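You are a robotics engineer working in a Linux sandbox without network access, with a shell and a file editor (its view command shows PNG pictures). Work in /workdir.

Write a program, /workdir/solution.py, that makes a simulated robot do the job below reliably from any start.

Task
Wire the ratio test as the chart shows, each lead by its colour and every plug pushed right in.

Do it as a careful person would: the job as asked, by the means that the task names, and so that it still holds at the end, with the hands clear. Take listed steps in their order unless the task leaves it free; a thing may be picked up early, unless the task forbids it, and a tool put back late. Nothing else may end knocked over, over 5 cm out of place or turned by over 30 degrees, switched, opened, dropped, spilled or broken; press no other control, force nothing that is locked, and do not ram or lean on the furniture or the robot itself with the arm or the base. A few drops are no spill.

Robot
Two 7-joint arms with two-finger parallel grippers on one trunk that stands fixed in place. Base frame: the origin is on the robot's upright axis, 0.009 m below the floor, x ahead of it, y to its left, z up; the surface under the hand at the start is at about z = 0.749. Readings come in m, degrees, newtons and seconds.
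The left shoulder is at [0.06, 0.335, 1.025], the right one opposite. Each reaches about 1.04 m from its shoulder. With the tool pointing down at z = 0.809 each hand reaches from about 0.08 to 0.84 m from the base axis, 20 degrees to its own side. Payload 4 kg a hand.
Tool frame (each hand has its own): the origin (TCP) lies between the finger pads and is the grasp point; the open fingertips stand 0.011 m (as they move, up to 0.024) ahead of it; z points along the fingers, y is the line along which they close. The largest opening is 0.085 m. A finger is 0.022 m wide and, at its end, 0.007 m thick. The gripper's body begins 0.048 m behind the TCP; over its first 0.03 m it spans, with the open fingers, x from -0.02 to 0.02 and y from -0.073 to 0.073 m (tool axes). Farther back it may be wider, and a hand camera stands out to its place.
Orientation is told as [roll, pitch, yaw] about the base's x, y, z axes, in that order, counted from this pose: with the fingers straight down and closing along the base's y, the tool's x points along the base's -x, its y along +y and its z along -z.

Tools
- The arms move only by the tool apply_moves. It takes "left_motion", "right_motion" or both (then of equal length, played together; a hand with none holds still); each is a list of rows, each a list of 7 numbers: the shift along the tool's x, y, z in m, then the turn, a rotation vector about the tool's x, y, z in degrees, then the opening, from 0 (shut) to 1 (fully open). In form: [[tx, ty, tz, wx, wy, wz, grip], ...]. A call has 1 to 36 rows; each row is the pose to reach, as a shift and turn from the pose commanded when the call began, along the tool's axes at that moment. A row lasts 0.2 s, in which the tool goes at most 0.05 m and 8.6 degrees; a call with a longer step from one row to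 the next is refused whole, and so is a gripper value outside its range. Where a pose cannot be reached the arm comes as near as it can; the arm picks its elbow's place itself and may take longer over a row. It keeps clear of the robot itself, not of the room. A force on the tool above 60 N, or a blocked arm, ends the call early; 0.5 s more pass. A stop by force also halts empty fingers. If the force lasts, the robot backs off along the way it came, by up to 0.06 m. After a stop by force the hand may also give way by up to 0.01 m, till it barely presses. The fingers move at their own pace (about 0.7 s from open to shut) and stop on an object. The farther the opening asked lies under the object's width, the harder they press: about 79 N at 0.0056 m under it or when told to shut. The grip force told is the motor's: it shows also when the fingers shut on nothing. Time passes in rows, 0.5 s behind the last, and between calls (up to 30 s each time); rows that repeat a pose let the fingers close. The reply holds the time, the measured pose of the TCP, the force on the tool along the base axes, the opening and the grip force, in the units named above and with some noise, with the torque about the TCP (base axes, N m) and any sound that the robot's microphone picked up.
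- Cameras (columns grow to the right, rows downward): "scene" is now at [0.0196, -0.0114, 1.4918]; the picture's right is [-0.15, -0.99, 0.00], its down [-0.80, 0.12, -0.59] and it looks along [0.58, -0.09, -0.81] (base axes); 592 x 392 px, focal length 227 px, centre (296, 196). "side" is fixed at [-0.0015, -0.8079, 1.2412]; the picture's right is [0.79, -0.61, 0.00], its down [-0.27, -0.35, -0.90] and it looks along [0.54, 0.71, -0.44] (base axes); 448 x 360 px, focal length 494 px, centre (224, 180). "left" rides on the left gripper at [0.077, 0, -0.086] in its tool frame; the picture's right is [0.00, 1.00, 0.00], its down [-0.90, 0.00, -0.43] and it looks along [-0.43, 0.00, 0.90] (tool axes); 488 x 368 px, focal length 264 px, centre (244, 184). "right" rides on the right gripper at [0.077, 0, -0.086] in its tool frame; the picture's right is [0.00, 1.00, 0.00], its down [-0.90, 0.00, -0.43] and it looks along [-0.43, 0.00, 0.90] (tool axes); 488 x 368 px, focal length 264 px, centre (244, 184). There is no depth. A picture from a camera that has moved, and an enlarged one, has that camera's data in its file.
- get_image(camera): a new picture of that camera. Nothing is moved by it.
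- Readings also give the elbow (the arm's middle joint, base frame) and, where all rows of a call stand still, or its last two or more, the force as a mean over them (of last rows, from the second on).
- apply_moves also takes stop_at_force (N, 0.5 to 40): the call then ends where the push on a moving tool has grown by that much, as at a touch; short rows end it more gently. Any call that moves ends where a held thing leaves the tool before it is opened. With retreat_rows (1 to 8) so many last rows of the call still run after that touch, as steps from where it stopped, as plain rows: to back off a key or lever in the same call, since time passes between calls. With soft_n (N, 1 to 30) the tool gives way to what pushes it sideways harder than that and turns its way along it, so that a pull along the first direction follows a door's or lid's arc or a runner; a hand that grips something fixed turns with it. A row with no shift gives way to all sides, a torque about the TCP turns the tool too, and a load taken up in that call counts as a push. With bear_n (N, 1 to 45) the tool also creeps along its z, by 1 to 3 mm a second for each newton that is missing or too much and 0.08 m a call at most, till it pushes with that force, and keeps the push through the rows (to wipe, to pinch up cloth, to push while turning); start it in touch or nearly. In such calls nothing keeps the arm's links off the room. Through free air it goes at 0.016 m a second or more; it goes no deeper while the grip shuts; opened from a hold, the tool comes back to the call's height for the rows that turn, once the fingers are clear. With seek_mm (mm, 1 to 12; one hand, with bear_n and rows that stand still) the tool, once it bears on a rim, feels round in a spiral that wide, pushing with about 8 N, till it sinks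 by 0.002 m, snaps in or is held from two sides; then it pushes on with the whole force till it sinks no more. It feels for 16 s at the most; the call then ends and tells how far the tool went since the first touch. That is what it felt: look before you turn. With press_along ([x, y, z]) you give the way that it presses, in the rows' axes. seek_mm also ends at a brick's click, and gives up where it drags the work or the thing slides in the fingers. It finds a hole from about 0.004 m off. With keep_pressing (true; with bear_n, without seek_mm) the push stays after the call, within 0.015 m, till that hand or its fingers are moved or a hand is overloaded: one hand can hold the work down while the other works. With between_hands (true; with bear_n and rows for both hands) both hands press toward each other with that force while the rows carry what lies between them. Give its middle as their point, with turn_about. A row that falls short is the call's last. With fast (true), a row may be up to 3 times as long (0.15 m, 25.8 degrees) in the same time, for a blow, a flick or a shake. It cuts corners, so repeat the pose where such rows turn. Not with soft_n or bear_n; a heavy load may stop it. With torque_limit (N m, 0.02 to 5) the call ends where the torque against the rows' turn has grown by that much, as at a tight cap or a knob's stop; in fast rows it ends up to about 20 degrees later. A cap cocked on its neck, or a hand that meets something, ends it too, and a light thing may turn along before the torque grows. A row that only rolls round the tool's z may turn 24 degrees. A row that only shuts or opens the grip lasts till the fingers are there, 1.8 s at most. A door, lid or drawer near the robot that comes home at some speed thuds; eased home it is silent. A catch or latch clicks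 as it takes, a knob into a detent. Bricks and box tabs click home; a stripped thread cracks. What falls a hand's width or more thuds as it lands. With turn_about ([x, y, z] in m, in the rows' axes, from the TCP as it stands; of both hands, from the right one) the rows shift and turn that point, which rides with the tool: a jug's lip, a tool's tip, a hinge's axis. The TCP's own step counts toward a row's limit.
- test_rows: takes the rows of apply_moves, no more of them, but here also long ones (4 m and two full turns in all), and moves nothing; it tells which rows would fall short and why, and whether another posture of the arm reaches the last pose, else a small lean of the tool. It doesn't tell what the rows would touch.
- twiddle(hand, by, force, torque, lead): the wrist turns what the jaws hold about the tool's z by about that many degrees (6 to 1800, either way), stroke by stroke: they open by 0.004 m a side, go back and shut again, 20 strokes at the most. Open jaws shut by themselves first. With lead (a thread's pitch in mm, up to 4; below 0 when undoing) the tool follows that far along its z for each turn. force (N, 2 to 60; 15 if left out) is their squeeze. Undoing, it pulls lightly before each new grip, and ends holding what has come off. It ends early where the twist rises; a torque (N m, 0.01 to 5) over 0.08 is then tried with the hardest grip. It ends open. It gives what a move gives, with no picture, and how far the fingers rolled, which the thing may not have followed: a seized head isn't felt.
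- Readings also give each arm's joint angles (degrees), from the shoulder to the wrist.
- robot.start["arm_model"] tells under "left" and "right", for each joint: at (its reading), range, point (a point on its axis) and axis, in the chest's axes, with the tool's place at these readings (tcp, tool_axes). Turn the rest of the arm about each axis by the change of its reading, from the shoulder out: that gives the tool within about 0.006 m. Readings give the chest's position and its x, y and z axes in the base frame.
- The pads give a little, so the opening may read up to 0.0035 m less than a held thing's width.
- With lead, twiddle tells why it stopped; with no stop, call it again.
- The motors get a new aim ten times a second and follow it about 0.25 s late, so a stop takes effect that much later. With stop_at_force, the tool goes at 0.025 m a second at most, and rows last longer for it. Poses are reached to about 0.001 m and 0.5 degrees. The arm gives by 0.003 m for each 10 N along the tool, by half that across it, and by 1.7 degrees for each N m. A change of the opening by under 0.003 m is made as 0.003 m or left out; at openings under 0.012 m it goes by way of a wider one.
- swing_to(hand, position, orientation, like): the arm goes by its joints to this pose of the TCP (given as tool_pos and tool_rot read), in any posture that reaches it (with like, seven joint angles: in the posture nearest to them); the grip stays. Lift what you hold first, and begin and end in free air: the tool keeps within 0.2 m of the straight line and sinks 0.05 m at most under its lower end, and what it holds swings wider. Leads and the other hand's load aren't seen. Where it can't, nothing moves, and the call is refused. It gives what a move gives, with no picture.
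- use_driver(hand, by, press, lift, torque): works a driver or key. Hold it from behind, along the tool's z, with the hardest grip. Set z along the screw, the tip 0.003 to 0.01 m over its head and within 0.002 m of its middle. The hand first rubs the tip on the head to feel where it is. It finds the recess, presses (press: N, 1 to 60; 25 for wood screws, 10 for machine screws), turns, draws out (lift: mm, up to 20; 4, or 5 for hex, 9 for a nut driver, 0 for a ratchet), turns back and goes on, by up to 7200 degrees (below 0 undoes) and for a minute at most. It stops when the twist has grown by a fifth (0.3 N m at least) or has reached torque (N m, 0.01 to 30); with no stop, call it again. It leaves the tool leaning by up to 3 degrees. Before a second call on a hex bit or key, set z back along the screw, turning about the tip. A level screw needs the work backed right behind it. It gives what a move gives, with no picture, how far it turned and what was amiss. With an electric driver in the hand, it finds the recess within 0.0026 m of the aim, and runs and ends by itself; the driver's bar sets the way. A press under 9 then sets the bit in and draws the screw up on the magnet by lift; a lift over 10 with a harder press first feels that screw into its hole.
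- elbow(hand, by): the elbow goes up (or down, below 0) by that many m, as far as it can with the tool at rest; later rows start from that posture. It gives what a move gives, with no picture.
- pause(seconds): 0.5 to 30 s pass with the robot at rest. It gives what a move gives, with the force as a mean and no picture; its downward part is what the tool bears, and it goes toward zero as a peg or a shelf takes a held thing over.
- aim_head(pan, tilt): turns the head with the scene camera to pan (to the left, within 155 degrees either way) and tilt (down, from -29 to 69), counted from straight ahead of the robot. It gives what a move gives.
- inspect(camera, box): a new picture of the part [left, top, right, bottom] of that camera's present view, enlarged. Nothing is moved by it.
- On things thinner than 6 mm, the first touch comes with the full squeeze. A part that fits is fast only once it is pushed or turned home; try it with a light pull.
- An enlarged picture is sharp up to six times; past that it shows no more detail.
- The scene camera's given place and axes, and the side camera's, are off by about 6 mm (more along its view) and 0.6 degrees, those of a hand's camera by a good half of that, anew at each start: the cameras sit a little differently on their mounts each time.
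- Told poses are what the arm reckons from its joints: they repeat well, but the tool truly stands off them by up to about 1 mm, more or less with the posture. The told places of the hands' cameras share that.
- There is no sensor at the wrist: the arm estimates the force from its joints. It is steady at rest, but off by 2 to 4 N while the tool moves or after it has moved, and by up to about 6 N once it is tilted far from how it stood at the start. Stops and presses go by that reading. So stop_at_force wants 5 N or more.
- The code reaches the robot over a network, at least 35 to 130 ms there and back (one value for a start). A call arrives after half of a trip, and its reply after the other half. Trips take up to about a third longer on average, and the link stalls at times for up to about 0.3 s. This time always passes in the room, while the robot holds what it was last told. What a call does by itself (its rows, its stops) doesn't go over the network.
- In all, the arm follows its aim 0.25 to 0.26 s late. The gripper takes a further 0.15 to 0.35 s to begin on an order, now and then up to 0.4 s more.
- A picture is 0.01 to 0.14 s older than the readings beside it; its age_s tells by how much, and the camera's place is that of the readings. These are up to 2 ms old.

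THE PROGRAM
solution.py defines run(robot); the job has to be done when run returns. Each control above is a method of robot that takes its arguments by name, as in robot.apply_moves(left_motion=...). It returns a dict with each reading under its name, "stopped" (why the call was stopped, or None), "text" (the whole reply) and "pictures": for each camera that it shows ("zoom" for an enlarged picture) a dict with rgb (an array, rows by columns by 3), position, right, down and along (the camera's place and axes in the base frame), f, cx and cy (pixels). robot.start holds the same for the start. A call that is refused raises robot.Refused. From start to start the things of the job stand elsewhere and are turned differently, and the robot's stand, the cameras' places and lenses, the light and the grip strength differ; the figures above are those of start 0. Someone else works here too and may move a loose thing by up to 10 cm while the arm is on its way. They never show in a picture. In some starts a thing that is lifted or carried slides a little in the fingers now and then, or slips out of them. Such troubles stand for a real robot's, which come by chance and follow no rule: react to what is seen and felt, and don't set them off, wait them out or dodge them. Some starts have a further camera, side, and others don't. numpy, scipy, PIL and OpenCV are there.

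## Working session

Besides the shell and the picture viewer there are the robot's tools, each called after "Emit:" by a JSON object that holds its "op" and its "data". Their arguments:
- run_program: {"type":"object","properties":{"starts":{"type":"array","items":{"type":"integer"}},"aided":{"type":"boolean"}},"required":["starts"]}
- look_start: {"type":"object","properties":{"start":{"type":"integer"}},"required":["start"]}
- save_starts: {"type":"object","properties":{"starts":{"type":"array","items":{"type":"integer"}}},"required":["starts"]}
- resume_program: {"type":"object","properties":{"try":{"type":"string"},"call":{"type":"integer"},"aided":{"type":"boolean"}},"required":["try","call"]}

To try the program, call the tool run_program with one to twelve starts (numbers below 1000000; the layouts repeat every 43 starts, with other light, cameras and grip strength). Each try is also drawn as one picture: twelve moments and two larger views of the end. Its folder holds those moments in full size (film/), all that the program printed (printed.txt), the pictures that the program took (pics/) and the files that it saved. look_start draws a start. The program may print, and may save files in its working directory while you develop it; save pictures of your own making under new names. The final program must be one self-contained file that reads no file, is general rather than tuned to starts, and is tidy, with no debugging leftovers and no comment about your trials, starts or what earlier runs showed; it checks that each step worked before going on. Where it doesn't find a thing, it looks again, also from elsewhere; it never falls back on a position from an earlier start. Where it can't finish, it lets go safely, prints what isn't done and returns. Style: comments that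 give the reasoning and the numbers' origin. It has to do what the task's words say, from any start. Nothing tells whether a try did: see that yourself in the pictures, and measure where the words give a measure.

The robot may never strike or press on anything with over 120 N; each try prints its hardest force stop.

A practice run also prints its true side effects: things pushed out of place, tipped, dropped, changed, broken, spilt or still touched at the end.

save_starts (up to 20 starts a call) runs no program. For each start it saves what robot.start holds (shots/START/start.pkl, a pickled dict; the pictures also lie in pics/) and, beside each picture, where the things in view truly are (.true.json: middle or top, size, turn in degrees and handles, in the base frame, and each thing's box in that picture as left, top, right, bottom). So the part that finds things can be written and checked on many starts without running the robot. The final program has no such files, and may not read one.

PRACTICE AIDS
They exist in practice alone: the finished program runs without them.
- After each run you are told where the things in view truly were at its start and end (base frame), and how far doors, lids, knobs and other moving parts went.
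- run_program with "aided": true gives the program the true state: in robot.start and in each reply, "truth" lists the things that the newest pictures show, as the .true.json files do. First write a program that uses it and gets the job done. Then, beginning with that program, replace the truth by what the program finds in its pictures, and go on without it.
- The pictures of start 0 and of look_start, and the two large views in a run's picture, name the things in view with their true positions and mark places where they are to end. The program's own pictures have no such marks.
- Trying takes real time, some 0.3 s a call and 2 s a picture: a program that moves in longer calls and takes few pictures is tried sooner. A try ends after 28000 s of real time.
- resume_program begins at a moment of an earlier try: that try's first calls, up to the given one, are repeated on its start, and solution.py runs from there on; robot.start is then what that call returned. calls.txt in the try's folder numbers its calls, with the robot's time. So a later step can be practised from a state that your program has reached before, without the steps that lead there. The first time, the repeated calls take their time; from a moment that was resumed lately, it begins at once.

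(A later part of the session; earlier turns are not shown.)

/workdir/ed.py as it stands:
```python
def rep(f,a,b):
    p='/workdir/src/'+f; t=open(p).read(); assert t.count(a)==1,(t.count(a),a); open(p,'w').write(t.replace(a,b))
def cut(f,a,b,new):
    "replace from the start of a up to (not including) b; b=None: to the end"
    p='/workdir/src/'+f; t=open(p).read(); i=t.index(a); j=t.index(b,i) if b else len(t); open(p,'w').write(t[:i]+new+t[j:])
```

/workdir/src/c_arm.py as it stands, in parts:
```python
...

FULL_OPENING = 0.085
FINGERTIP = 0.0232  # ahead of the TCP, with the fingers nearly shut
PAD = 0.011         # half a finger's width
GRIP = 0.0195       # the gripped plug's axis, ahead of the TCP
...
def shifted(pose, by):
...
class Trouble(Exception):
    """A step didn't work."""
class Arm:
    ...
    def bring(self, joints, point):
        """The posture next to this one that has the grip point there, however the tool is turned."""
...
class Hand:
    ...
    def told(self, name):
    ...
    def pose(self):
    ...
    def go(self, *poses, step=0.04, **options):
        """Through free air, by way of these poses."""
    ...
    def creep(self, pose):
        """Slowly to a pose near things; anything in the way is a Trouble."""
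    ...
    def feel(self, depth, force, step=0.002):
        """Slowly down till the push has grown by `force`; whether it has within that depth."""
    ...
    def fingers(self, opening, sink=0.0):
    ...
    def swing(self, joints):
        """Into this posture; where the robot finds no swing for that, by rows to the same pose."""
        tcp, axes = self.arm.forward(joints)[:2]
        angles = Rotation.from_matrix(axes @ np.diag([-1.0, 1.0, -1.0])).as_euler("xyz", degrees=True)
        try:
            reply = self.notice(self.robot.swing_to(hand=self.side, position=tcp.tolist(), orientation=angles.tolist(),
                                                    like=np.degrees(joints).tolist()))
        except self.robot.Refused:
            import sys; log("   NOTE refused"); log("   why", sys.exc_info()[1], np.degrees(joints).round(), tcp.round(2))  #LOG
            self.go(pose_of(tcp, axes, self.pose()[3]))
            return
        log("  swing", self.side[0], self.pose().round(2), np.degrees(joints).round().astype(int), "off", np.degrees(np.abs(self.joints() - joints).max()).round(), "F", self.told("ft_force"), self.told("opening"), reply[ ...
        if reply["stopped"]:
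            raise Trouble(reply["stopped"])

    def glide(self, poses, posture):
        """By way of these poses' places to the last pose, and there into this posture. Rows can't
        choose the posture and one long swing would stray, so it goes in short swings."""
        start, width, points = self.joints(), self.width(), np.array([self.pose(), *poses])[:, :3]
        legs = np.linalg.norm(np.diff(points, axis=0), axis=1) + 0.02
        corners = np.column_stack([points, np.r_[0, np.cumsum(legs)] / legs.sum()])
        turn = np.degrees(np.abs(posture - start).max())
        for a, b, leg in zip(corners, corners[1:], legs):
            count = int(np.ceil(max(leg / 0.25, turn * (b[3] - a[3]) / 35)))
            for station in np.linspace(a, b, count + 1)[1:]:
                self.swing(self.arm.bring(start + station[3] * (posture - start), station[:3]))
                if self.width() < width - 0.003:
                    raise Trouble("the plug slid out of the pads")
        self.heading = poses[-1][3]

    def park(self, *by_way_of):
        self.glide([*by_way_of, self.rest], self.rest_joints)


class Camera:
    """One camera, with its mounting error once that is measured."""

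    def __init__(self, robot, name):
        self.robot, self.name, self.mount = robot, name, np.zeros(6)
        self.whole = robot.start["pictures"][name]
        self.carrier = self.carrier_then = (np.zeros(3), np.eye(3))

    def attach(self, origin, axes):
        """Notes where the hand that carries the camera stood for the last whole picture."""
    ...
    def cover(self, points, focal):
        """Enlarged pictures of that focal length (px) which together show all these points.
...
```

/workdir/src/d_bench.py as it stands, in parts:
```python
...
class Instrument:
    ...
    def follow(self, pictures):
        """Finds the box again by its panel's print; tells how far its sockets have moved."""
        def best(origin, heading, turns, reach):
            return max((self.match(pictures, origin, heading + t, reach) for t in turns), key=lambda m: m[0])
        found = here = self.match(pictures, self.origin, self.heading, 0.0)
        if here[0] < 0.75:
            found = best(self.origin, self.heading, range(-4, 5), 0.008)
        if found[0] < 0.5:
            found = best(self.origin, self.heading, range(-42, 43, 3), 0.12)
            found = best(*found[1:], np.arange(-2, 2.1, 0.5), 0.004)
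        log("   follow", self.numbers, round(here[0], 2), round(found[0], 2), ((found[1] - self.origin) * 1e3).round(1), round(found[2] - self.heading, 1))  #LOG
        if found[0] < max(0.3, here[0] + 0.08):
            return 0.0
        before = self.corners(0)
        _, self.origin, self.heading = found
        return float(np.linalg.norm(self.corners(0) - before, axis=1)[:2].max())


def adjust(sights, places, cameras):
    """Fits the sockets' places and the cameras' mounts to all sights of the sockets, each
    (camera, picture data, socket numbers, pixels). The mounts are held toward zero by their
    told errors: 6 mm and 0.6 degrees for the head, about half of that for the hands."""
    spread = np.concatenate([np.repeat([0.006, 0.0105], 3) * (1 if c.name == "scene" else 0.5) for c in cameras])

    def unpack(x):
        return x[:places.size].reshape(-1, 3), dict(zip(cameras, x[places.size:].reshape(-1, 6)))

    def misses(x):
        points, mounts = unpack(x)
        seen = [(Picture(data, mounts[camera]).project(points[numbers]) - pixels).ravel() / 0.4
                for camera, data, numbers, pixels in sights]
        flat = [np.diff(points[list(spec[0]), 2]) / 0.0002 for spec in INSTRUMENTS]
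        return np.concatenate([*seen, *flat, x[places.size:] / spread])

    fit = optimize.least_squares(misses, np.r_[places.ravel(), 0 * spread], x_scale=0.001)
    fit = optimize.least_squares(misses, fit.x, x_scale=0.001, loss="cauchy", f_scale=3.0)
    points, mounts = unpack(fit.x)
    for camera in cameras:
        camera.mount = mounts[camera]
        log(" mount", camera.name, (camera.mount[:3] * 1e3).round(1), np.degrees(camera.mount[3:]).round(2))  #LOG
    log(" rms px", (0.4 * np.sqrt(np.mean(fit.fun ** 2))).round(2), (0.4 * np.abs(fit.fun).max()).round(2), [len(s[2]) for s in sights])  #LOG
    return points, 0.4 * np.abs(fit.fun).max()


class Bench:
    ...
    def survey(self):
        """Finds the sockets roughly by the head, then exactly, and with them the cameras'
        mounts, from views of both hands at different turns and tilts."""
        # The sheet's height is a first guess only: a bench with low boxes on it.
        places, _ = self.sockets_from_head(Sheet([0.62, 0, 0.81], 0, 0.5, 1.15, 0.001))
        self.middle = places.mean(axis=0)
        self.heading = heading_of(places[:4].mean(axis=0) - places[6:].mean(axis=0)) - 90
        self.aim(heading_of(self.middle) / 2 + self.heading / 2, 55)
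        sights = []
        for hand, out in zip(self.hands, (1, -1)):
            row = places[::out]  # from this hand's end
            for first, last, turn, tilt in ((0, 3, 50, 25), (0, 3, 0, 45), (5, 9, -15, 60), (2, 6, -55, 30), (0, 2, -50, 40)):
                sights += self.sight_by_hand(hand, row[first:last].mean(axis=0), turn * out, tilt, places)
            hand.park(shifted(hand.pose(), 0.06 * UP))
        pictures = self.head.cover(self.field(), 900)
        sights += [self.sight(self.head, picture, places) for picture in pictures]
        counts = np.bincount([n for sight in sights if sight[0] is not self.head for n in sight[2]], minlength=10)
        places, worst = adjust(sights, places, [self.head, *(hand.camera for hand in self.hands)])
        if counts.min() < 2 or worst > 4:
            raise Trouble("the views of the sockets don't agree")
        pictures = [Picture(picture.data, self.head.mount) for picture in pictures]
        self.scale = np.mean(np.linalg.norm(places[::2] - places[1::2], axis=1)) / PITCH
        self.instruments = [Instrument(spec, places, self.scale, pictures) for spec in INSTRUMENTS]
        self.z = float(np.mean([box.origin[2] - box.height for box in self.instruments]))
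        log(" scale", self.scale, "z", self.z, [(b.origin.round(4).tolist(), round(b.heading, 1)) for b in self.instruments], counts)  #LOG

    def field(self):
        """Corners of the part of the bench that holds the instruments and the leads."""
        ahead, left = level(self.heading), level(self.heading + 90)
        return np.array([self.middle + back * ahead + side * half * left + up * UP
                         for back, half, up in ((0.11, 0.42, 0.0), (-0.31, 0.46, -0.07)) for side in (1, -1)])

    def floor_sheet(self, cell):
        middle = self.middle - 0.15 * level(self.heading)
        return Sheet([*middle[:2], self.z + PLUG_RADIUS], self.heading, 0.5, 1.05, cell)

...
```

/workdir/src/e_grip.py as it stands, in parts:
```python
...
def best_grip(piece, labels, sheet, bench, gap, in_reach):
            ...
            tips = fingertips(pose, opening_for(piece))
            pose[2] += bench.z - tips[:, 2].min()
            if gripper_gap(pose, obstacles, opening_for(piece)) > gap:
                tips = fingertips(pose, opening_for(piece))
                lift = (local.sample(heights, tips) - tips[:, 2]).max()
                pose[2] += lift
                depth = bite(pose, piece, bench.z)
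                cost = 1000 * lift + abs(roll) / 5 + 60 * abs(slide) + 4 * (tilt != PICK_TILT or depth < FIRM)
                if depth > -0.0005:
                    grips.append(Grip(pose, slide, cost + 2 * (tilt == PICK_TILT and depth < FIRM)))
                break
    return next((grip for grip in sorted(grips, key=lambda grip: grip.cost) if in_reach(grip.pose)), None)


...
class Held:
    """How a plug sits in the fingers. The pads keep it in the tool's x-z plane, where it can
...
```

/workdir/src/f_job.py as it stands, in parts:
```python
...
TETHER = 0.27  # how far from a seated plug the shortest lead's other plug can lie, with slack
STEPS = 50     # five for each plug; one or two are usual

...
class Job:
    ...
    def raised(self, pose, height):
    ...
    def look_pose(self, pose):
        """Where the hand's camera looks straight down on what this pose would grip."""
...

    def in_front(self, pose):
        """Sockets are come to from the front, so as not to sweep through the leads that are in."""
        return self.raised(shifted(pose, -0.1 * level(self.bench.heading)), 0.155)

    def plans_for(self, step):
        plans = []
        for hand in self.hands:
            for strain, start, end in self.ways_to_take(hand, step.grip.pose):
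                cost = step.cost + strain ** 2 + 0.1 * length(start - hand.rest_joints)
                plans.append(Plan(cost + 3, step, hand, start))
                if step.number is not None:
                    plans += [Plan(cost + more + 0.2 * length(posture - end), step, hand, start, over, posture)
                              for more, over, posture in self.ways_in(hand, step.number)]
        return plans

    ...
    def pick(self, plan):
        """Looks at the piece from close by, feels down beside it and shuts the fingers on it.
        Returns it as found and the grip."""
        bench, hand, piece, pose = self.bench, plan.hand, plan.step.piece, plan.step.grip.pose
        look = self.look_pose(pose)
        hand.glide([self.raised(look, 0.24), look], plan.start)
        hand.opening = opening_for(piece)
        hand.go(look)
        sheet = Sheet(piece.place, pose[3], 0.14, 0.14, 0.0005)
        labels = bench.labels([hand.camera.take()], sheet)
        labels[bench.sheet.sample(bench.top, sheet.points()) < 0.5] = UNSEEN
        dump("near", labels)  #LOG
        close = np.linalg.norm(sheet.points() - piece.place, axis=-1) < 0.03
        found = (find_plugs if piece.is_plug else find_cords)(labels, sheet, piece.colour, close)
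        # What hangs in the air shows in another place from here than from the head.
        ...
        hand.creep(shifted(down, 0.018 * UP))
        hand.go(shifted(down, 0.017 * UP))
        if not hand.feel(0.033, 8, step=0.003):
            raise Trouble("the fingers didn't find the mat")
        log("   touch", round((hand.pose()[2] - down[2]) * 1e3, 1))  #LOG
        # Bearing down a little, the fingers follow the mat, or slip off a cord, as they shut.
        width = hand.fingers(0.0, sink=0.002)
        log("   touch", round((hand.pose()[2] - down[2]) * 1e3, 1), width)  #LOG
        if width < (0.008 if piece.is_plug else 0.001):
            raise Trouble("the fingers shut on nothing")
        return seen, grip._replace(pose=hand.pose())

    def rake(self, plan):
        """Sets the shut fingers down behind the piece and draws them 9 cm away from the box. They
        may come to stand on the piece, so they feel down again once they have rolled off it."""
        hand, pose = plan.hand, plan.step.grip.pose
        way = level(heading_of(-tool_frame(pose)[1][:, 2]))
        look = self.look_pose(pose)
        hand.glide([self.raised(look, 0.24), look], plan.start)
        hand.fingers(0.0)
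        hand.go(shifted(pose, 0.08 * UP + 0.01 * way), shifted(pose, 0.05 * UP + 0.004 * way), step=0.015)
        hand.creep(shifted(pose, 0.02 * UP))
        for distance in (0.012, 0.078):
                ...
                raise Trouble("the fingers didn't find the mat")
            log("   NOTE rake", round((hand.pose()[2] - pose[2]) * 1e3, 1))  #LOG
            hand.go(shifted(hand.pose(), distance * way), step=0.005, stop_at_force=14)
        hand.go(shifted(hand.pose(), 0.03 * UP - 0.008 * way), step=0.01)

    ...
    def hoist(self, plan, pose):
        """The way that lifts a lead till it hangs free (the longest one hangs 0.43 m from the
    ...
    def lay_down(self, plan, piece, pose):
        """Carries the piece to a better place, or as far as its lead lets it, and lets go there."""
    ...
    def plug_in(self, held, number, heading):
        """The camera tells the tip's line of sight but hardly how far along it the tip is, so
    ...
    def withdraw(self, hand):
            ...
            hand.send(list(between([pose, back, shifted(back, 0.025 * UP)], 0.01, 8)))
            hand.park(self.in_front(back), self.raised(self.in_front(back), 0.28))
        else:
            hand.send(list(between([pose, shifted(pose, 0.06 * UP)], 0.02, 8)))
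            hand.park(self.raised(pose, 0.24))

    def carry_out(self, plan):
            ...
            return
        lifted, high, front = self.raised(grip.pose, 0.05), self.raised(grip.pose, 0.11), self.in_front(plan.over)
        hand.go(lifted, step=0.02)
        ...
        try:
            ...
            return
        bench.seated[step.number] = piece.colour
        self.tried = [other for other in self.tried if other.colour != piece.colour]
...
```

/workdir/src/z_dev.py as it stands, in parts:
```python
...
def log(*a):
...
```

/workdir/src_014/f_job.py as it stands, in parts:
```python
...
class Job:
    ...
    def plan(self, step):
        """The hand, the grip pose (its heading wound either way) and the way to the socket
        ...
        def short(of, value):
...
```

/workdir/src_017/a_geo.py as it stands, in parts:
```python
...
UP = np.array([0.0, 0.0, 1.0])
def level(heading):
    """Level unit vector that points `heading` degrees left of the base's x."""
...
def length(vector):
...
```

```bash
cd /workdir && awk -F'[][|]' '$2>=101 && $2<=110 || $2>=149 && $2<=162' runs/019_start7/log.txt | sed 's/  */ /g' | cut -c1-215; python3 hv.py 2 7:24,28,32,37
```

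```text
[101|24] swing l [ 0.61 0.23 0.91 97.39 2.1 -0.3 ] [ 17 40 11 71 -6 70 -104] off 2.0 F [-1. 1.6 -0.2] 0.02 1061.7
[102|24] swing l [ 0.61 0.23 0.83 114. 9.8 0. ] [ 22 49 16 69 -4 68 -124] off 2.0 F [-0.4 1.3 0.8] 0.02 1063.5
[103|24] mv l 4 [ 0.613 0.233 0.831 -246. 9.8 0. ] err [0. 0.2 0. 0. 0. 0. ] F [-0.4 1.4 0.7] 0.0016 [ 23 49 18 70 -6 68 -122] 1065.3
[104|24] mv l 8 [ 0.598 0.254 0.798 -245.8 0. -30. ] err [-0.1 -1.2 0.1 0. 0.3 0. ] F [-1.1 -2.9 2.6] 0.0016 [ 42 41 32 113 4 9 -139] 1067.5
[105|24] mv l 7 [ 0.602 0.256 0.768 -245.8 0. -30. ] err [ 2. -4.8 3.5 0.1 -0.5 -0.1] F [ 1.7 -6.7 8. ] 0.0016 [ 41 45 30 113 2 4 -138] 1069.5
[106|24] mv l 11 [ 0.604 0.251 0.738 -245.668 -0.462 -30.099] err [ 2.4 -3.6 27.3 -0.1 -0.5 -0.4] F [-1. -0.6 4.3] 0.0016 [ 41 46 30 113 1 3 -138] stopped in row 6 (left hand): the force on the tool changed by as mu
[106|24] NOTE rake 17.8
[107|24] mv l 3 [ 0.596 0.243 0.766 -245.729 -0.928 -30.497] err [ 1.8 0.6 0.3 0.4 -0.2 0.1] F [5.1 0.4 5.5] 0.0016 [ 42 45 31 114 1 2 -139] 1072.3
[108|24] mv l 11 [ 0.597 0.243 0.733 -245.313 -1.159 -30.395] err [ 1.8 -1.1 33.4 0.3 -0.6 -0.3] F [ 0.7 -0.3 4.3] 0.0016 [ 42 45 31 114 0 2 -138] stopped in row 4 (left hand): the force on the tool changed by as mu
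[108|24] NOTE rake 18.4
[109|24] mv l 16 [ 0.528 0.21 0.766 -245.01 -1.744 -30.688] err [31.2 3.5 6.7 0.5 -0.8 -0.2] F [ 3.6 -2.2 3.3] 0.0016 [ 51 44 35 120 -4 1 -140] stopped in row 13 (left hand): the force on the tool changed by as much
[109|24] TROUBLE stopped in row 13 (left hand): the force on the tool changed by as much as was asked; the commanded pose now lies on the row's line, as far along as the tool got
[110|24] mv l 4 [ 0.559 0.214 0.773 -244.484 -2.563 -30.875] err [ 2.6 0. 1.5 0. 0.1 -0. ] F [1.3 0.1 0. ] 0.0195 [ 51 44 35 119 -4 1 -140] 1080.1
[149|33] mv l 4 [ 0.55 0.241 0.767 243.5 -15. 8. ] err [-0.4 0.4 -0. 0.1 -0.3 -0.2] F [-1.1 0.5 2.1] 0.0169 [ 26 40 9 108 21 24 78] 1144.7
[150|33] mv l 1 [ 0.55 0.241 0.766 243.5 -15. 8. ] err [-0. -0.2 -0.2 0.1 0.1 0.2] F [ 0. -0.7 1.8] 0.0169 [ 25 40 9 108 20 23 78] 1145.5
[151|33] mv l 11 [ 0.55 0.241 0.733 243.628 -14.856 8.22 ] err [ 0.7 0.3 16.1 0. 0. 0. ] F [-0.9 0.2 2.8] 0.0169 [ 26 42 10 109 21 21 77] stopped in row 8 (left hand): the force on the tool changed by as much as was
[151|33] touch -0.1
[152|33] mv l 4 [ 0.551 0.241 0.747 243.628 -14.856 8.22 ] err [-0.3 0. 1.4 0. 0. 0. ] F [-1.3 2. 4.1] 0.0117 [ 26 42 10 109 21 21 77] 1149.0
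[152|33] touch -0.7 0.0117
[153|33] mv l 3 [ 0.55 0.241 0.791 243.628 -14.856 8.22 ] err [-0.3 -0.3 -1.6 0.1 -0. 0. ] F [-1.1 0.7 -2.5] 0.0117 [ 24 37 8 108 20 27 79] 1150.2
[154|33] swing l [ 0.55 0.24 0.85 260.92 -9.79 18.15] [ 28 28 13 112 14 25 69] off 1.0 F [-0.5 2.7 0.3] 0.0117 1151.5
[155|33] swing l [ 0.57 0.03 0.87 297.7 25.17 25.89] [ 48 31 18 112 -6 3 39] off 1.0 F [-0.5 13.6 -3.1] 0.0117 1153.8
[156|33] swing l [ 0.56 -0.08 0.86 312.94 36.51 16.89] [ 68 47 23 101 -25 -24 10] off 23.0 F [ 2.6 -25.8 14.5] 0.0112 stopped (left hand): the arm was blocked; the commanded pose is now the measured one 1155.6
[156|33] NOTE stopped (left hand): the arm was blocked; the commanded pose is now the measured one
[157|33] swing l [ 0.55 0.06 0.86 288.08 14.96 23.47] [ 45 31 19 111 -4 14 47] off 2.0 F [ -1.2 -16. 0.9] 0.0112 1157.4
[158|33] swing l [ 0.54 0.23 0.85 261.21 -9.32 17.28] [ 29 28 14 111 14 26 69] off 1.0 F [-12.3 -7.5 2.6] 0.0112 1159.3
[159|33] swing l [ 0.54 0.22 0.83 248.73 -13.09 11.99] [ 24 37 8 108 21 27 79] off 6.0 F [-12.1 -3.5 9.4] 0.0112 stopped (left hand): the force on the tool passed its limit at 82 N (the readings are from after the s
[159|33] TROUBLE stopped (left hand): the force on the tool passed its limit at 82 N (the readings are from after the stop); the commanded pose is now the measured one
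[160|33] mv l 4 [ 0.541 0.224 0.834 248.734 -13.09 11.99 ] err [-2.8 -5. 1. 0.3 0.1 -0.1] F [-4.1 -1.1 2.7] 0.0203 [ 28 31 9 109 17 30 75] 1163.6
[161|33] mv l 4 [ 0.539 0.219 0.895 249.079 -12.984 11.897] err [ 2.7 9.3 -9.8 -0.2 0. -0.2] F [-7.9 -2.5 -9.8] 0.0213 [ 25 26 7 105 16 38 79] 1165.0
[162|33] swing l [ 0.54 0.22 0.99 269.22 -1.48 18.79] [ 17 15 0 101 9 46 68] off 1.0 F [-0.1 -1. -0.6] 0.02 1166.3Traceback (most recent call last):
  File "/workdir/hv.py", line 10, in <module>
    m=re.findall(r'\(\[([-\d., ]+)\]',[l for l in open(rundir(s)+'/log.txt') if ' scale ' in l][0]); o=np.array([eval(x) for x in m])
                                      ~~~~~~~~~~~~~~~~~~~~~~~~~~~~~~~~~~~~~~~~~~~~~~~~~~~~~~~~~^^^
IndexError: list index out of range
```

View /workdir/v/a.png

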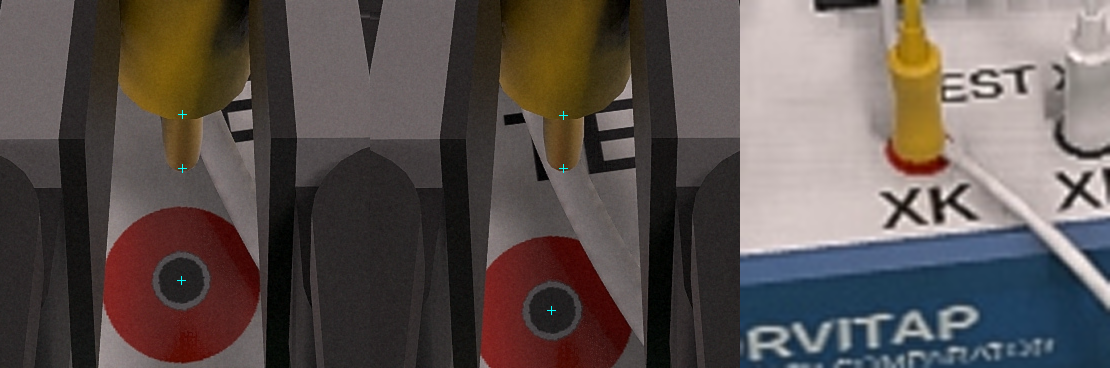

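```bash
cd /workdir && for s in 018_start6 019_start7; do grep " scale \| mount " runs/017_${s#*_}/log.txt >> runs/$s/log.txt; done; python3 hv.py 2 7:24,28,32,37
```

```text
(no output)
```

View /workdir/v/a.png

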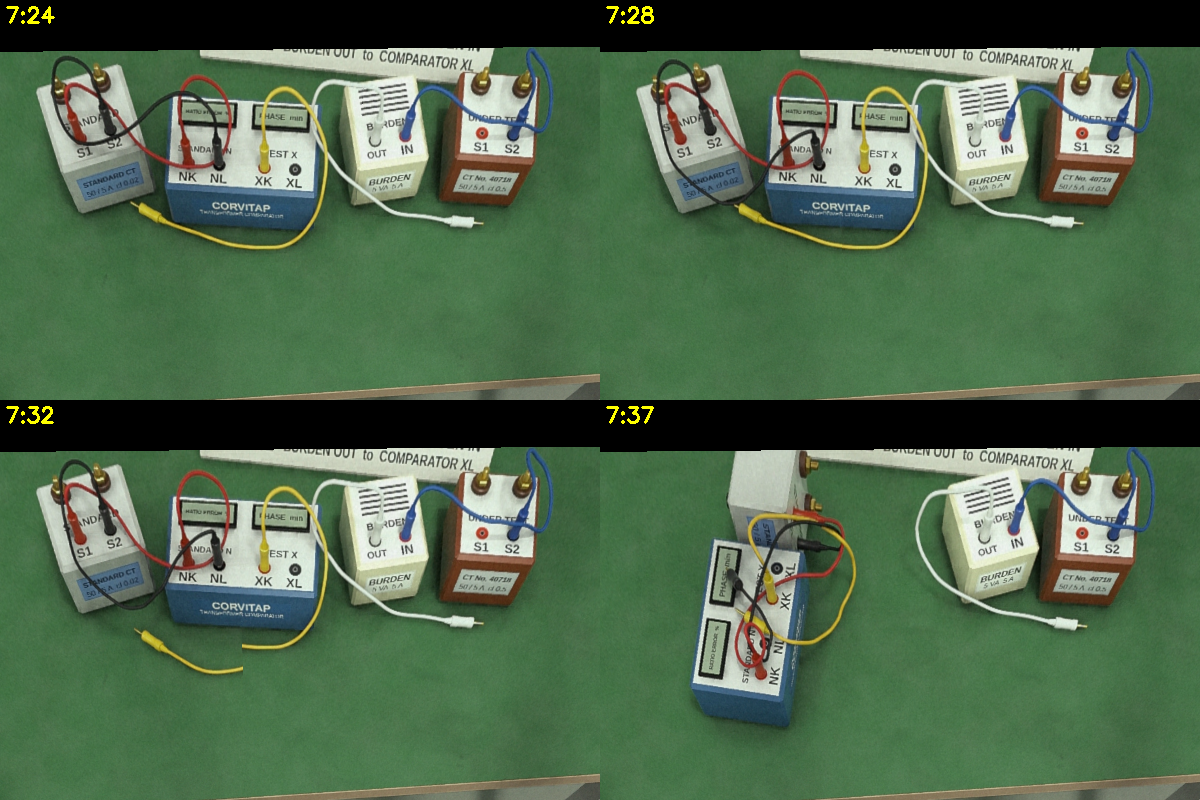

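```bash
cd /workdir && python3 - <<'E'
import glob,re,numpy as np
np.set_printoptions(suppress=True,linewidth=200)
A=[];D=[];big=[];fo=[];T=[]
for f in sorted(glob.glob('runs/01[678]*/log.txt')):
    prev={};t0=None
    for l in open(f):
        m=re.search(r'(swing|mv) (\w) .*? F \[(.*?)\]',l)
        if m:
            F=np.array(m[3].split(),float); t=float(l.split()[-1]); p=np.array(re.search(r'\w \[(.*?)\]',l)[1].split()[:3],float)
            if m[1]=='swing' and m[2] in prev:
                A.append(np.linalg.norm(F)); D.append(np.linalg.norm(F-prev[m[2]][0])); T.append((np.linalg.norm(p-prev[m[2]][1]),t-t0))
                if A[-1]>8.5 or D[-1]>9: big.append(f[5:-8]+l[:10]+str(F)+str(prev[m[2]][0]))
            prev[m[2]]=F,p; t0=t
        m=re.search(r'follow \(.*\) (\S+) (\S+)',l)
        if m: fo.append(float(m[2]))
print(len(A),np.percentile(A,[50,90,99,99.7]).round(1),np.percentile(D,[50,90,99,99.7]).round(1)); print('\n'.join(big[:24]),len(big)); print(np.sort(fo)[:12])
T=np.array(T)
for a,b in((0,.03),(.03,.07),(.07,.12),(.12,.2),(.2,.3)): print(a,np.median(T[(T[:,0]>a)&(T[:,0]<b),1]).round(2),end=' | ')
E
```

```text
2639 [2.  3.5 5.1 6.2] [1.7 3.1 4.4 5.2]
016_start1[382|77]  [ 2.8  8.1 -4.7][ 1.   1.4 -1.3]
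016_start1[383|77]  [ 0.   7.7 -4.1][ 2.8  8.1 -4.7]
016_start7[757|150] [1.1 9.2 0.4][-0.9  1.8 -0.6] 3
[0.61 0.64 0.65 0.66 0.66 0.66 0.67 0.67 0.67 0.67 0.67 0.67]
0 1.8 | 0.03 1.8 | 0.07 2.2 | 0.12 2.1 | 0.2 2.2 | 
```

```bash
cd /workdir && python3 - <<'E'
from ed import *
cut('c_arm.py','''        if reply["stopped"]:
            raise Trouble(reply["stopped"])

    def glide''','class Camera:','''        if reply["stopped"]:
            raise Trouble(reply["stopped"])

    def glide(self, poses, posture, stride=0.25):
        """By way of these poses' places to the last pose, and there into this posture. Rows can't
        choose the posture and one long swing would stray, so it goes in swings of `stride` at most.
        A swing has no gentle stop, so the force is read after each: it stays under 7 N in free
        air, and a box is dragged from about 10 N on. A hand that is caught goes back its way."""
        start, width, points = self.joints(), self.width(), np.array([self.pose(), *poses])[:, :3]
        legs = np.linalg.norm(np.diff(points, axis=0), axis=1) + 0.01
        corners = np.column_stack([points, np.r_[0, np.cumsum(legs)] / legs.sum()])
        turn, trail = np.degrees(np.abs(posture - start).max()), []
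        limit = max(8.5, length(self.told("ft_force")) + 2)
        for a, b, leg in zip(corners, corners[1:], legs):
            count = int(np.ceil(max(leg / stride, turn * (b[3] - a[3]) / 35)))
            for station in np.linspace(a, b, count + 1)[1:]:
                trail.append(self.joints())
                self.swing(self.arm.bring(start + station[3] * (posture - start), station[:3]))
                if self.width() < width - 0.003:
                    raise Trouble("the plug slid out of the pads")
                if length(self.told("ft_force")) > limit:
                    for joints in [*trail[:0:-2], start]:
                        self.swing(joints)
                    raise Trouble(f"the {self.side} hand or its lead is caught")
        self.heading = poses[-1][3]

    def park(self, *by_way_of, stride=0.25):
        self.glide([*by_way_of, self.rest], self.rest_joints, stride)


''')
cut('d_bench.py','''        """Finds the box again''','        def best(origin','''        """Finds the box again by its panel's print; tells whether it did. With plugs and cords
        on the panel the fit is still 0.6; at a wrong place it is under 0.3."""
''')
cut('d_bench.py','        if found[0] < max(0.3','def adjust(','''        if found[0] > max(0.4, here[0] + 0.08):
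            _, self.origin, self.heading = found
        return found[0] > 0.4


''')
cut('d_bench.py','    def field(self):','    def floor_sheet','''    def field(self, margin=0.0):
        """Corners of the part of the bench that holds the instruments and the leads."""
        ahead, left = level(self.heading), level(self.heading + 90)
        return np.array([self.middle + back * ahead + side * (half + margin) * left + up * UP
                         for back, half, up in ((0.11 + margin, 0.42, 0.0), (-0.31, 0.46, -0.07)) for side in (1, -1)])

''')
rep('d_bench.py','''        pictures = self.head.cover(self.field(), 900)
        for box in self.instruments:
            box.follow(pictures)
''','''        for margin in (0.0, 0.1):
            pictures = self.head.cover(self.field(margin), 900)
            if all(box.follow(pictures) for box in self.instruments):
                break
        else:
            raise Trouble("an instrument isn't to be seen any more")
''')
rep('e_grip.py',"if depth > -0.0005:","if depth > (0.001 if piece.is_plug else -0.0005):")
cut('f_job.py','    def in_front(self','    def plans_for','''    def in_front(self, pose):
        """The nearest place from which the hand can go sideways without running into the leads
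        that are in: at this height their loops stand out 8 cm at most before the sockets."""
        ahead = level(self.bench.heading)
        lane = min(box.origin @ ahead for box in self.bench.instruments) - 0.11
        return self.raised(shifted(pose, -short(pose[:3] @ ahead, lane) * ahead), 0.16)

''')
cut('f_job.py','        hand.go(shifted(pose, 0.08 * UP + 0.01 * way)','            log("   NOTE rake"','''        hand.go(shifted(pose, 0.07 * UP + 0.04 * way), step=0.015)
        hand.creep(shifted(pose, 0.02 * UP))
        for distance in (0.012, 0.078):
            if not hand.feel(0.033, 6, step=0.003) or hand.pose()[2] > pose[2] + 0.014:
                raise Trouble("the fingers didn't find the mat")
''')
rep('f_job.py','''        look = self.look_pose(pose)
        hand.glide([self.raised(look, 0.24), look], plan.start)
        hand.fingers(0.0)''','''        look = self.look_pose(pose)
        hand.glide([self.raised(look, 0.24), look], plan.start)
        hand.fingers(0.0)''')
rep('f_job.py',"step=0.005, stop_at_force=14)","step=0.005, stop_at_force=10)")
rep('f_job.py',"hand.park(self.in_front(back), self.raised(self.in_front(back), 0.28))","hand.park(self.in_front(back), self.raised(self.in_front(back), 0.28), stride=0.13)")
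rep('f_job.py',"hand.park(self.raised(pose, 0.24))","hand.park(self.raised(pose, 0.26), stride=0.13)")
cut('f_job.py','        lifted, high, front =','        bench.seated[step.number]','''        lifted, high, front = self.raised(grip.pose, 0.05), self.in_front(grip.pose), self.in_front(plan.over)
        hand.go(lifted, step=0.02)
        posture = hand.joints()
        try:
            hand.glide([high, *(self.hoist(plan, high) if step.hoist else []), front, plan.over], plan.posture, CAREFUL)
            self.plug_in(Held(hand, bench.scale, -grip.slide, 0.0085 - depth), step.number, plan.over[3])
        except (Trouble, self.robot.Refused):
            import sys; log("   NOTE", sys.exc_info()[1])  #LOG
            if hand.opening == 0 and hand.width() > 0.002:
                if length((hand.pose() - lifted)[:3]) > 0.02:
                    now = self.raised(hand.pose(), 0.16)
                    hand.glide([now, self.in_front(now), high, lifted], posture, CAREFUL)
                self.lay_down(plan, piece, grip.pose)
            return
''')
rep('f_job.py',"STEPS = 50 ","CAREFUL = 0.075  # the longest swing with a lead in the hand: a box that it drags stays near its place\nSTEPS = 50 ")
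rep('f_job.py',"(0.008 if piece.is_plug else 0.001)","(0.008 if piece.is_plug else 0.002)")
E
grep -h "touch .* 0.00" runs/01[5-9]*/log.txt | awk '{print $NF}' | sort | uniq -c | tr '\n' ' '; grep -h " mv .* 0.00[0-2][0-9]* \[" runs/01[89]*/log.txt | grep -o " 0.00[0-2][0-9]* \[" | sort | uniq -c | tr '\n' ' '; echo; grep follow runs/01[4-7]*/log.txt | grep -v "\[0. 0. 0.\]" | python3 -c "
import sys,re,numpy as np
for l in sys.stdin:
    v=np.array(re.findall(r'\[([-\d. ]+)\]',l)[-1].split(),float)
    if np.abs(v).max()>4: print(l.strip())" | head; python3 build.py
```

```text
      1 0.0012       4 0.0016       2 0.0021       2 0.0023       2 0.0024       1 0.0027       3 0.0028       4 0.0029       1 0.0031       6 0.0032       1 0.0033      23  0.0016 [      10  0.0021 [       5  0.0023 [      15  0.0029 [ 
runs/014_start4/log.txt:[99|37]    follow (8, 9) 0.17 0.21 [11.7 -9.2  0. ] -41.0
runs/015_start1/log.txt:[341|71]    follow (8, 9) -0.04 0.8 [4.1 4.1 0. ] 1.0
1695 lines
```

```bash
cd /workdir && python3 - <<'E'
from ed import *
rep('f_job.py',"(0.008 if piece.is_plug else 0.002)","(0.008 if piece.is_plug else EMPTY)")
rep('f_job.py',"hand.width() > 0.002:","hand.width() > EMPTY:")
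rep('c_arm.py',"FULL_OPENING = 0.085\n","FULL_OPENING = 0.085\nEMPTY = 0.0019      # shut on nothing the opening reads 1.6 mm, on a cord 2.1 mm or more\n")
E
python3 build.py
```

```text
1696 lines
```

Emit:
{"op": "run_program", "data": {"starts": [12,13,14,15,16,17,18,19]}}

```text
start 12: the program ran to its end; ended at 775 s after 574 calls; force stops 0; side effects: none; picture: runs/020_start12/film.png
truly, at the start (base frame, m): red lead middle [0.482, -0.09, 0.748]; red plug middle [0.451, 0.131, 0.751], turned 8.0 degrees; red plug middle [0.546, -0.288, 0.751], turned -137.0 degrees; black lead middle [0.397, 0.046, 0.749]; black plug middle [0.34, 0.216, 0.751], turned 167.0 degrees; black plug middle [0.464, -0.127, 0.751], turned -15.0 degrees; yellow lead middle [0.513, 0.069, 0.75]; yellow plug middle [0.49, 0.299, 0.751], turned 16.0 degrees; yellow plug middle [0.51, -0.155, 0.752], turned -120.0 degrees; blue lead middle [0.518, 0.076, 0.749]; blue plug middle [0.425, 0.28, 0.751], turned 23.0 degrees; blue plug middle [0.604, -0.13, 0.752], turned -3.0 degrees; white lead middle [0.539, -0.015, 0.751]; white plug middle [0.459, 0.17, 0.751], turned 27.0 degrees; white plug middle [0.593, -0.206, 0.751], turned -154.0 degrees; standard transformer middle [0.675, 0.278, 0.794], turned -62.0 degrees
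truly, at the end (base frame, m): red lead middle [0.627, 0.171, 0.856]; red plug middle [0.644, 0.283, 0.832], turned 51.0 degrees; red plug middle [0.611, 0.13, 0.823], turned -155.0 degrees; black lead middle [0.683, 0.173, 0.853]; black plug middle [0.663, 0.249, 0.832], turned -41.0 degrees; black plug middle [0.621, 0.092, 0.823], turned -147.0 degrees; yellow lead middle [0.664, -0.082, 0.852]; yellow plug middle [0.635, 0.036, 0.823], turned -21.0 degrees; yellow plug middle [0.716, -0.238, 0.832], turned -106.0 degrees; blue lead middle [0.698, -0.056, 0.873]; blue plug middle [0.683, -0.149, 0.823], turned -177.0 degrees; blue plug middle [0.591, 0.004, 0.77], turned -55.0 degrees; white lead middle [0.715, -0.045, 0.9]; white plug middle [0.645, -0.003, 0.823], turned -38.0 degrees; white plug middle [0.671, -0.111, 0.823], turned -175.0 degrees; rating plate middle [0.494, 0.73, 0.763], turned -78.0 degrees
Stopped: no loose plug or cord is in sight and in reach. Not plugged in: blue in UNDER TEST S2.

start 13: the program ran to its end; ended at 875 s after 629 calls; force stops 0; side effects: none; picture: runs/020_start13/film.png
truly, at the start (base frame, m): red lead middle [0.471, -0.125, 0.747]; red plug middle [0.535, 0.083, 0.749], turned -16.0 degrees; red plug middle [0.447, -0.325, 0.75], turned 19.0 degrees; black lead middle [0.388, -0.111, 0.746]; black plug middle [0.44, 0.083, 0.75], turned -35.0 degrees; black plug middle [0.352, -0.309, 0.75], turned -42.0 degrees; yellow lead middle [0.503, -0.002, 0.746]; yellow plug middle [0.518, 0.244, 0.75], turned -4.0 degrees; yellow plug middle [0.487, -0.248, 0.75], turned -3.0 degrees; blue lead middle [0.441, -0.047, 0.746]; blue plug middle [0.472, 0.175, 0.75], turned -24.0 degrees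; blue plug middle [0.403, -0.269, 0.75], turned -12.0 degrees; white lead middle [0.535, -0.127, 0.746]; white plug middle [0.573, 0.073, 0.75], turned 170.0 degrees; white plug middle [0.5, -0.327, 0.75], turned -31.0 degrees; transformer under test middle [0.584, -0.422, 0.793], turned -123.0 degrees
truly, at the end (base frame, m): red lead middle [0.69, 0.007, 0.854]; red plug middle [0.708, 0.116, 0.833], turned 29.0 degrees; red plug middle [0.675, -0.017, 0.823], turned -174.0 degrees; black lead middle [0.696, -0.001, 0.85]; black plug middle [0.713, 0.076, 0.833], turned 18.0 degrees; black plug middle [0.661, -0.055, 0.823], turned -174.0 degrees; yellow lead middle [0.616, -0.229, 0.847]; yellow plug middle [0.642, -0.112, 0.823], turned -8.0 degrees; yellow plug middle [0.575, -0.391, 0.833], turned 27.0 degrees; blue lead middle [0.592, -0.405, 0.864]; blue plug middle [0.596, -0.287, 0.823], turned -32.0 degrees; blue plug middle [0.552, -0.425, 0.833], turned -162.0 degrees; white lead middle [0.637, -0.169, 0.848]; white plug middle [0.628, -0.15, 0.823], turned -4.0 degrees; white plug middle [0.608, -0.249, 0.823], turned -34.0 degrees; transformer under test middle [0.584, -0.422, 0.793], turned -123.0 degrees
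steps 12

start 14: the program ran to its end; ended at 935 s after 642 calls; force stops 0; side effects: none; picture: runs/020_start14/film.png
truly, at the start (base frame, m): red lead middle [0.449, 0.143, 0.739]; red plug middle [0.397, 0.362, 0.742], turned -167.0 degrees; red plug middle [0.501, -0.077, 0.742], turned 13.0 degrees; black lead middle [0.295, 0.083, 0.739]; black plug middle [0.245, 0.267, 0.742], turned -114.0 degrees; black plug middle [0.319, -0.094, 0.742], turned -98.0 degrees; yellow lead middle [0.396, 0.035, 0.739]; yellow plug middle [0.372, 0.279, 0.742], turned 6.0 degrees; yellow plug middle [0.42, -0.209, 0.742], turned 6.0 degrees; blue lead middle [0.323, 0.1, 0.741]; blue plug middle [0.33, 0.293, 0.743], turned -107.0 degrees; blue plug middle [0.36, -0.084, 0.742], turned -136.0 degrees; white lead middle [0.434, 0.085, 0.739]; white plug middle [0.412, 0.283, 0.742], turned 2.0 degrees; white plug middle [0.455, -0.109, 0.742], turned -25.0 degrees; standard transformer middle [0.526, 0.375, 0.784], turned -61.0 degrees
truly, at the end (base frame, m): red lead middle [0.471, 0.363, 0.828]; red plug middle [0.495, 0.38, 0.822], turned 75.0 degrees; red plug middle [0.483, 0.24, 0.813], turned 145.0 degrees; black lead middle [0.295, 0.083, 0.739]; black plug middle [0.245, 0.267, 0.742], turned -114.0 degrees; black plug middle [0.319, -0.095, 0.742], turned -97.0 degrees; yellow lead middle [0.423, 0.136, 0.827]; yellow plug middle [0.39, 0.14, 0.745], turned 92.0 degrees; yellow plug middle [0.498, 0.145, 0.813], turned -167.0 degrees; blue lead middle [0.267, 0.072, 0.74]; blue plug middle [0.377, 0.174, 0.743], turned 121.0 degrees; blue plug middle [0.36, -0.091, 0.742], turned 56.0 degrees; white lead middle [0.554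, 0.065, 0.837]; white plug middle [0.504, 0.107, 0.813], turned -146.0 degrees; white plug middle [0.548, 0.033, 0.813], turned 171.0 degrees; comparator middle [0.522, 0.178, 0.771], turned -81.0 degrees
Stopped: the left hand doesn't get clear. Not plugged in: black in STANDARD S2, black in COMPARATOR NL, yellow in UNDER TEST S1, blue in BURDEN IN, blue in UNDER TEST S2.

start 15: the program ran to its end; ended at 811 s after 591 calls; force stops 0; side effects: none; picture: runs/020_start15/film.png
truly, at the start (base frame, m): red lead middle [0.476, 0.002, 0.751]; red plug middle [0.465, 0.215, 0.754], turned 11.0 degrees; red plug middle [0.491, -0.189, 0.754], turned 38.0 degrees; black lead middle [0.409, 0.06, 0.751]; black plug middle [0.372, 0.265, 0.754], turned -140.0 degrees; black plug middle [0.405, -0.158, 0.754], turned -5.0 degrees; yellow lead middle [0.564, 0.115, 0.751]; yellow plug middle [0.538, 0.359, 0.754], turned 6.0 degrees; yellow plug middle [0.591, -0.129, 0.754], turned 6.0 degrees; blue lead middle [0.435, 0.046, 0.751]; blue plug middle [0.432, 0.272, 0.754], turned 2.0 degrees; blue plug middle [0.428, -0.179, 0.754], turned -177.0 degrees; white lead middle [0.53, 0.119, 0.751]; white plug middle [0.497, 0.302, 0.754], turned -18.0 degrees; white plug middle [0.532, -0.055, 0.754], turned -52.0 degrees; standard transformer middle [0.653, 0.321, 0.797], turned -109.0 degrees
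truly, at the end (base frame, m): red lead middle [0.659, 0.259, 0.932]; red plug middle [0.636, 0.347, 0.834], turned -132.0 degrees; red plug middle [0.606, 0.192, 0.825], turned -129.0 degrees; black lead middle [0.667, 0.23, 0.925]; black plug middle [0.623, 0.311, 0.834], turned -96.0 degrees; black plug middle [0.61, 0.153, 0.825], turned -137.0 degrees; yellow lead middle [0.648, -0.015, 0.858]; yellow plug middle [0.616, 0.096, 0.825], turned 29.0 degrees; yellow plug middle [0.68, -0.177, 0.834], turned 67.0 degrees; blue lead middle [0.725, -0.159, 0.929]; blue plug middle [0.675, -0.07, 0.825], turned -36.0 degrees; blue plug middle [0.68, -0.216, 0.834], turned -113.0 degrees; white lead middle [0.635, 0.061, 0.849]; white plug middle [0.619, 0.057, 0.825], turned 32.0 degrees; white plug middle [0.679, -0.031, 0.825], turned 74.0 degrees; rating plate middle [0.576, 0.818, 0.766], turned -86.0 degrees
steps 10

start 16: the program ran to its end; ended at 420 s after 317 calls; force stops 0; side effects: none; picture: runs/020_start16/film.png
truly, at the start (base frame, m): red lead middle [0.429, -0.113, 0.751]; red plug middle [0.435, 0.085, 0.754], turned -164.0 degrees; red plug middle [0.461, -0.31, 0.754], turned 35.0 degrees; black lead middle [0.368, 0.043, 0.75]; black plug middle [0.352, 0.233, 0.754], turned 31.0 degrees; black plug middle [0.373, -0.166, 0.754], turned -25.0 degrees; yellow lead middle [0.508, -0.006, 0.751]; yellow plug middle [0.529, 0.238, 0.754], turned -5.0 degrees; yellow plug middle [0.487, -0.251, 0.754], turned 175.0 degrees; blue lead middle [0.39, 0.025, 0.75]; blue plug middle [0.424, 0.214, 0.754], turned 178.0 degrees; blue plug middle [0.454, -0.171, 0.754], turned 16.0 degrees; white lead middle [0.49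, 0.014, 0.751]; white plug middle [0.489, 0.211, 0.754], turned -179.0 degrees; white plug middle [0.548, -0.167, 0.753], turned 15.0 degrees; transformer under test middle [0.634, -0.306, 0.796], turned -99.0 degrees
truly, at the end (base frame, m): red lead middle [0.706, 0.172, 0.904]; red plug middle [0.643, 0.257, 0.834], turned -120.0 degrees; red plug middle [0.638, 0.104, 0.825], turned -142.0 degrees; black lead middle [0.368, 0.043, 0.75]; black plug middle [0.352, 0.233, 0.754], turned 31.0 degrees; black plug middle [0.373, -0.166, 0.754], turned -24.0 degrees; yellow lead middle [0.508, -0.006, 0.752]; yellow plug middle [0.528, 0.238, 0.754], turned -5.0 degrees; yellow plug middle [0.487, -0.251, 0.754], turned 175.0 degrees; blue lead middle [0.591, -0.141, 0.821]; blue plug middle [0.618, -0.172, 0.825], turned -37.0 degrees; blue plug middle [0.425, -0.147, 0.754], turned 64.0 degrees; white lead middle [0.49, 0.014, 0.751]; white plug middle [0.489, 0.211, 0.754], turned -180.0 degrees; white plug middle [0.548, -0.167, 0.754], turned 14.0 degrees; rating plate middle [0.599, 0.718, 0.766], turned -89.0 degrees
Stopped: an instrument isn't to be seen any more. Not plugged in: black in STANDARD S2, black in COMPARATOR NL, yellow in COMPARATOR XK, yellow in UNDER TEST S1, blue in UNDER TEST S2, white in COMPARATOR XL, white in BURDEN OUT.

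start 17: the program ran to its end; ended at 962 s after 683 calls; force stops 0; side effects: none; picture: runs/020_start17/film.png
truly, at the start (base frame, m): red lead middle [0.422, -0.021, 0.739]; red plug middle [0.422, 0.174, 0.743], turned -152.0 degrees; red plug middle [0.489, -0.221, 0.743], turned 29.0 degrees; black lead middle [0.382, 0.091, 0.74]; black plug middle [0.4, 0.309, 0.743], turned -15.0 degrees; black plug middle [0.445, -0.121, 0.743], turned 20.0 degrees; yellow lead middle [0.468, 0.055, 0.741]; yellow plug middle [0.438, 0.236, 0.743], turned -46.0 degrees; yellow plug middle [0.498, -0.129, 0.743], turned -76.0 degrees; blue lead middle [0.386, -0.017, 0.741]; blue plug middle [0.396, 0.206, 0.747], turned 167.0 degrees; blue plug middle [0.427, -0.236, 0.743], turned 19.0 degrees; white lead middle [0.525, 0.046, 0.739]; white plug middle [0.51, 0.252, 0.743], turned 4.0 degrees; white plug middle [0.54, -0.161, 0.743], turned 6.0 degrees; transformer under test middle [0.664, -0.219, 0.787], turned -90.0 degrees
truly, at the end (base frame, m): red lead middle [0.589, 0.241, 0.941]; red plug middle [0.588, 0.321, 0.827], turned -108.0 degrees; red plug middle [0.565, 0.168, 0.817], turned -143.0 degrees; black lead middle [0.568, 0.222, 0.818]; black plug middle [0.585, 0.28, 0.827], turned -58.0 degrees; black plug middle [0.571, 0.127, 0.817], turned -177.0 degrees; yellow lead middle [0.598, -0.038, 0.833]; yellow plug middle [0.58, 0.067, 0.817], turned 23.0 degrees; yellow plug middle [0.638, -0.199, 0.827], turned -168.0 degrees; blue lead middle [0.689, -0.183, 0.915]; blue plug middle [0.628, -0.091, 0.817], turned -39.0 degrees; blue plug middle [0.638, -0.24, 0.827], turned 162.0 degrees; white lead middle [0.625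, -0.011, 0.839]; white plug middle [0.586, 0.026, 0.817], turned -101.0 degrees; white plug middle [0.623, -0.05, 0.817], turned 167.0 degrees; rating plate middle [0.491, 0.778, 0.754], turned -81.0 degrees
steps 13

start 18: the program ran to its end; ended at 2845 s after 1846 calls; force stops 0; side effects: none; picture: runs/020_start18/film.png
truly, at the start (base frame, m): red lead middle [0.403, -0.144, 0.737]; red plug middle [0.399, 0.082, 0.741], turned 1.0 degrees; red plug middle [0.408, -0.369, 0.741], turned 1.0 degrees; black lead middle [0.278, -0.044, 0.737]; black plug middle [0.258, 0.174, 0.741], turned 16.0 degrees; black plug middle [0.334, -0.221, 0.741], turned -114.0 degrees; yellow lead middle [0.415, -0.029, 0.739]; yellow plug middle [0.412, 0.215, 0.741], turned -174.0 degrees; yellow plug middle [0.438, -0.268, 0.741], turned 7.0 degrees; blue lead middle [0.326, -0.011, 0.737]; blue plug middle [0.368, 0.191, 0.741], turned -178.0 degrees; blue plug middle [0.372, -0.208, 0.741], turned 26.0 degrees; white lead middle [0.45, -0.164, 0.737]; white plug middle [0.459, 0.016, 0.741], turned 179.0 degrees; white plug middle [0.488, -0.352, 0.741], turned 8.0 degrees; standard transformer middle [0.543, 0.19, 0.783], turned -73.0 degrees
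truly, at the end (base frame, m): red lead middle [0.525, 0.085, 0.84]; red plug middle [0.514, 0.202, 0.821], turned -2.0 degrees; black lead middle [0.504, 0.145, 0.821]; black plug middle [0.546, 0.032, 0.812], turned 36.0 degrees; black plug middle [0.525, 0.165, 0.821], turned -171.0 degrees; yellow lead middle [0.556, -0.138, 0.841]; yellow plug middle [0.551, -0.025, 0.812], turned 11.0 degrees; yellow plug middle [0.583, -0.316, 0.821], turned 145.0 degrees; blue lead middle [0.591, -0.29, 0.932]; blue plug middle [0.55, -0.216, 0.812], turned -36.0 degrees; blue plug middle [0.59, -0.355, 0.821], turned -88.0 degrees; white lead middle [0.511, -0.148, 0.863]; white plug middle [0.543, -0.177, 0.812], turned -13.0 degrees; white plug middle [0.554, -0.064, 0.812], turned 74.0 degrees; rating plate middle [0.506, 0.689, 0.753], turned -86.0 degrees; parts block middle [0.503, 0.74, 0.743], turned -86.0 degrees
Stopped: too many steps went wrong. Not plugged in: nothing.

start 19: the program ran to its end; ended at 941 s after 660 calls; force stops 0; side effects: none; picture: runs/020_start19/film.png
truly, at the start (base frame, m): red lead middle [0.35, -0.018, 0.752]; red plug middle [0.36, 0.2, 0.756], turned -25.0 degrees; red plug middle [0.348, -0.238, 0.756], turned -19.0 degrees; black lead middle [0.287, 0.15, 0.754]; black plug middle [0.255, 0.369, 0.755], turned 21.0 degrees; black plug middle [0.257, -0.07, 0.755], turned 170.0 degrees; yellow lead middle [0.393, -0.085, 0.752]; yellow plug middle [0.375, 0.147, 0.756], turned -18.0 degrees; yellow plug middle [0.423, -0.315, 0.756], turned -160.0 degrees; blue lead middle [0.308, 0.013, 0.754]; blue plug middle [0.234, 0.211, 0.756], turned 6.0 degrees; blue plug middle [0.308, -0.205,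 0.756], turned -17.0 degrees; white lead middle [0.443, 0.032, 0.752]; white plug middle [0.402, 0.228, 0.756], turned 4.0 degrees; white plug middle [0.476, -0.166, 0.756], turned 0.0 degrees; standard transformer middle [0.507, 0.306, 0.798], turned -78.0 degrees
truly, at the end (base frame, m): red lead middle [0.524, 0.226, 0.855]; red plug middle [0.48, 0.32, 0.836], turned -152.0 degrees; red plug middle [0.516, 0.179, 0.827], turned -127.0 degrees; black lead middle [0.502, 0.223, 0.829]; black plug middle [0.488, 0.281, 0.836], turned -68.0 degrees; black plug middle [0.52, 0.14, 0.827], turned -171.0 degrees; yellow lead middle [0.554, -0.076, 0.853]; yellow plug middle [0.585, -0.19, 0.836], turned -6.0 degrees; yellow plug middle [0.525, 0.083, 0.827], turned 43.0 degrees; blue lead middle [0.602, -0.123, 0.907]; blue plug middle [0.531, -0.086, 0.827], turned 67.0 degrees; blue plug middle [0.576, -0.228, 0.836], turned 135.0 degrees; white lead middle [0.54, 0.045, 0.852]; white plug middle [0.529, 0.044, 0.827], turned 24.0 degrees; white plug middle [0.526, -0.047, 0.827], turned 67.0 degrees; resistor board middle [0.499, -0.737, 0.757], turned -88.0 degrees
steps 12
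```

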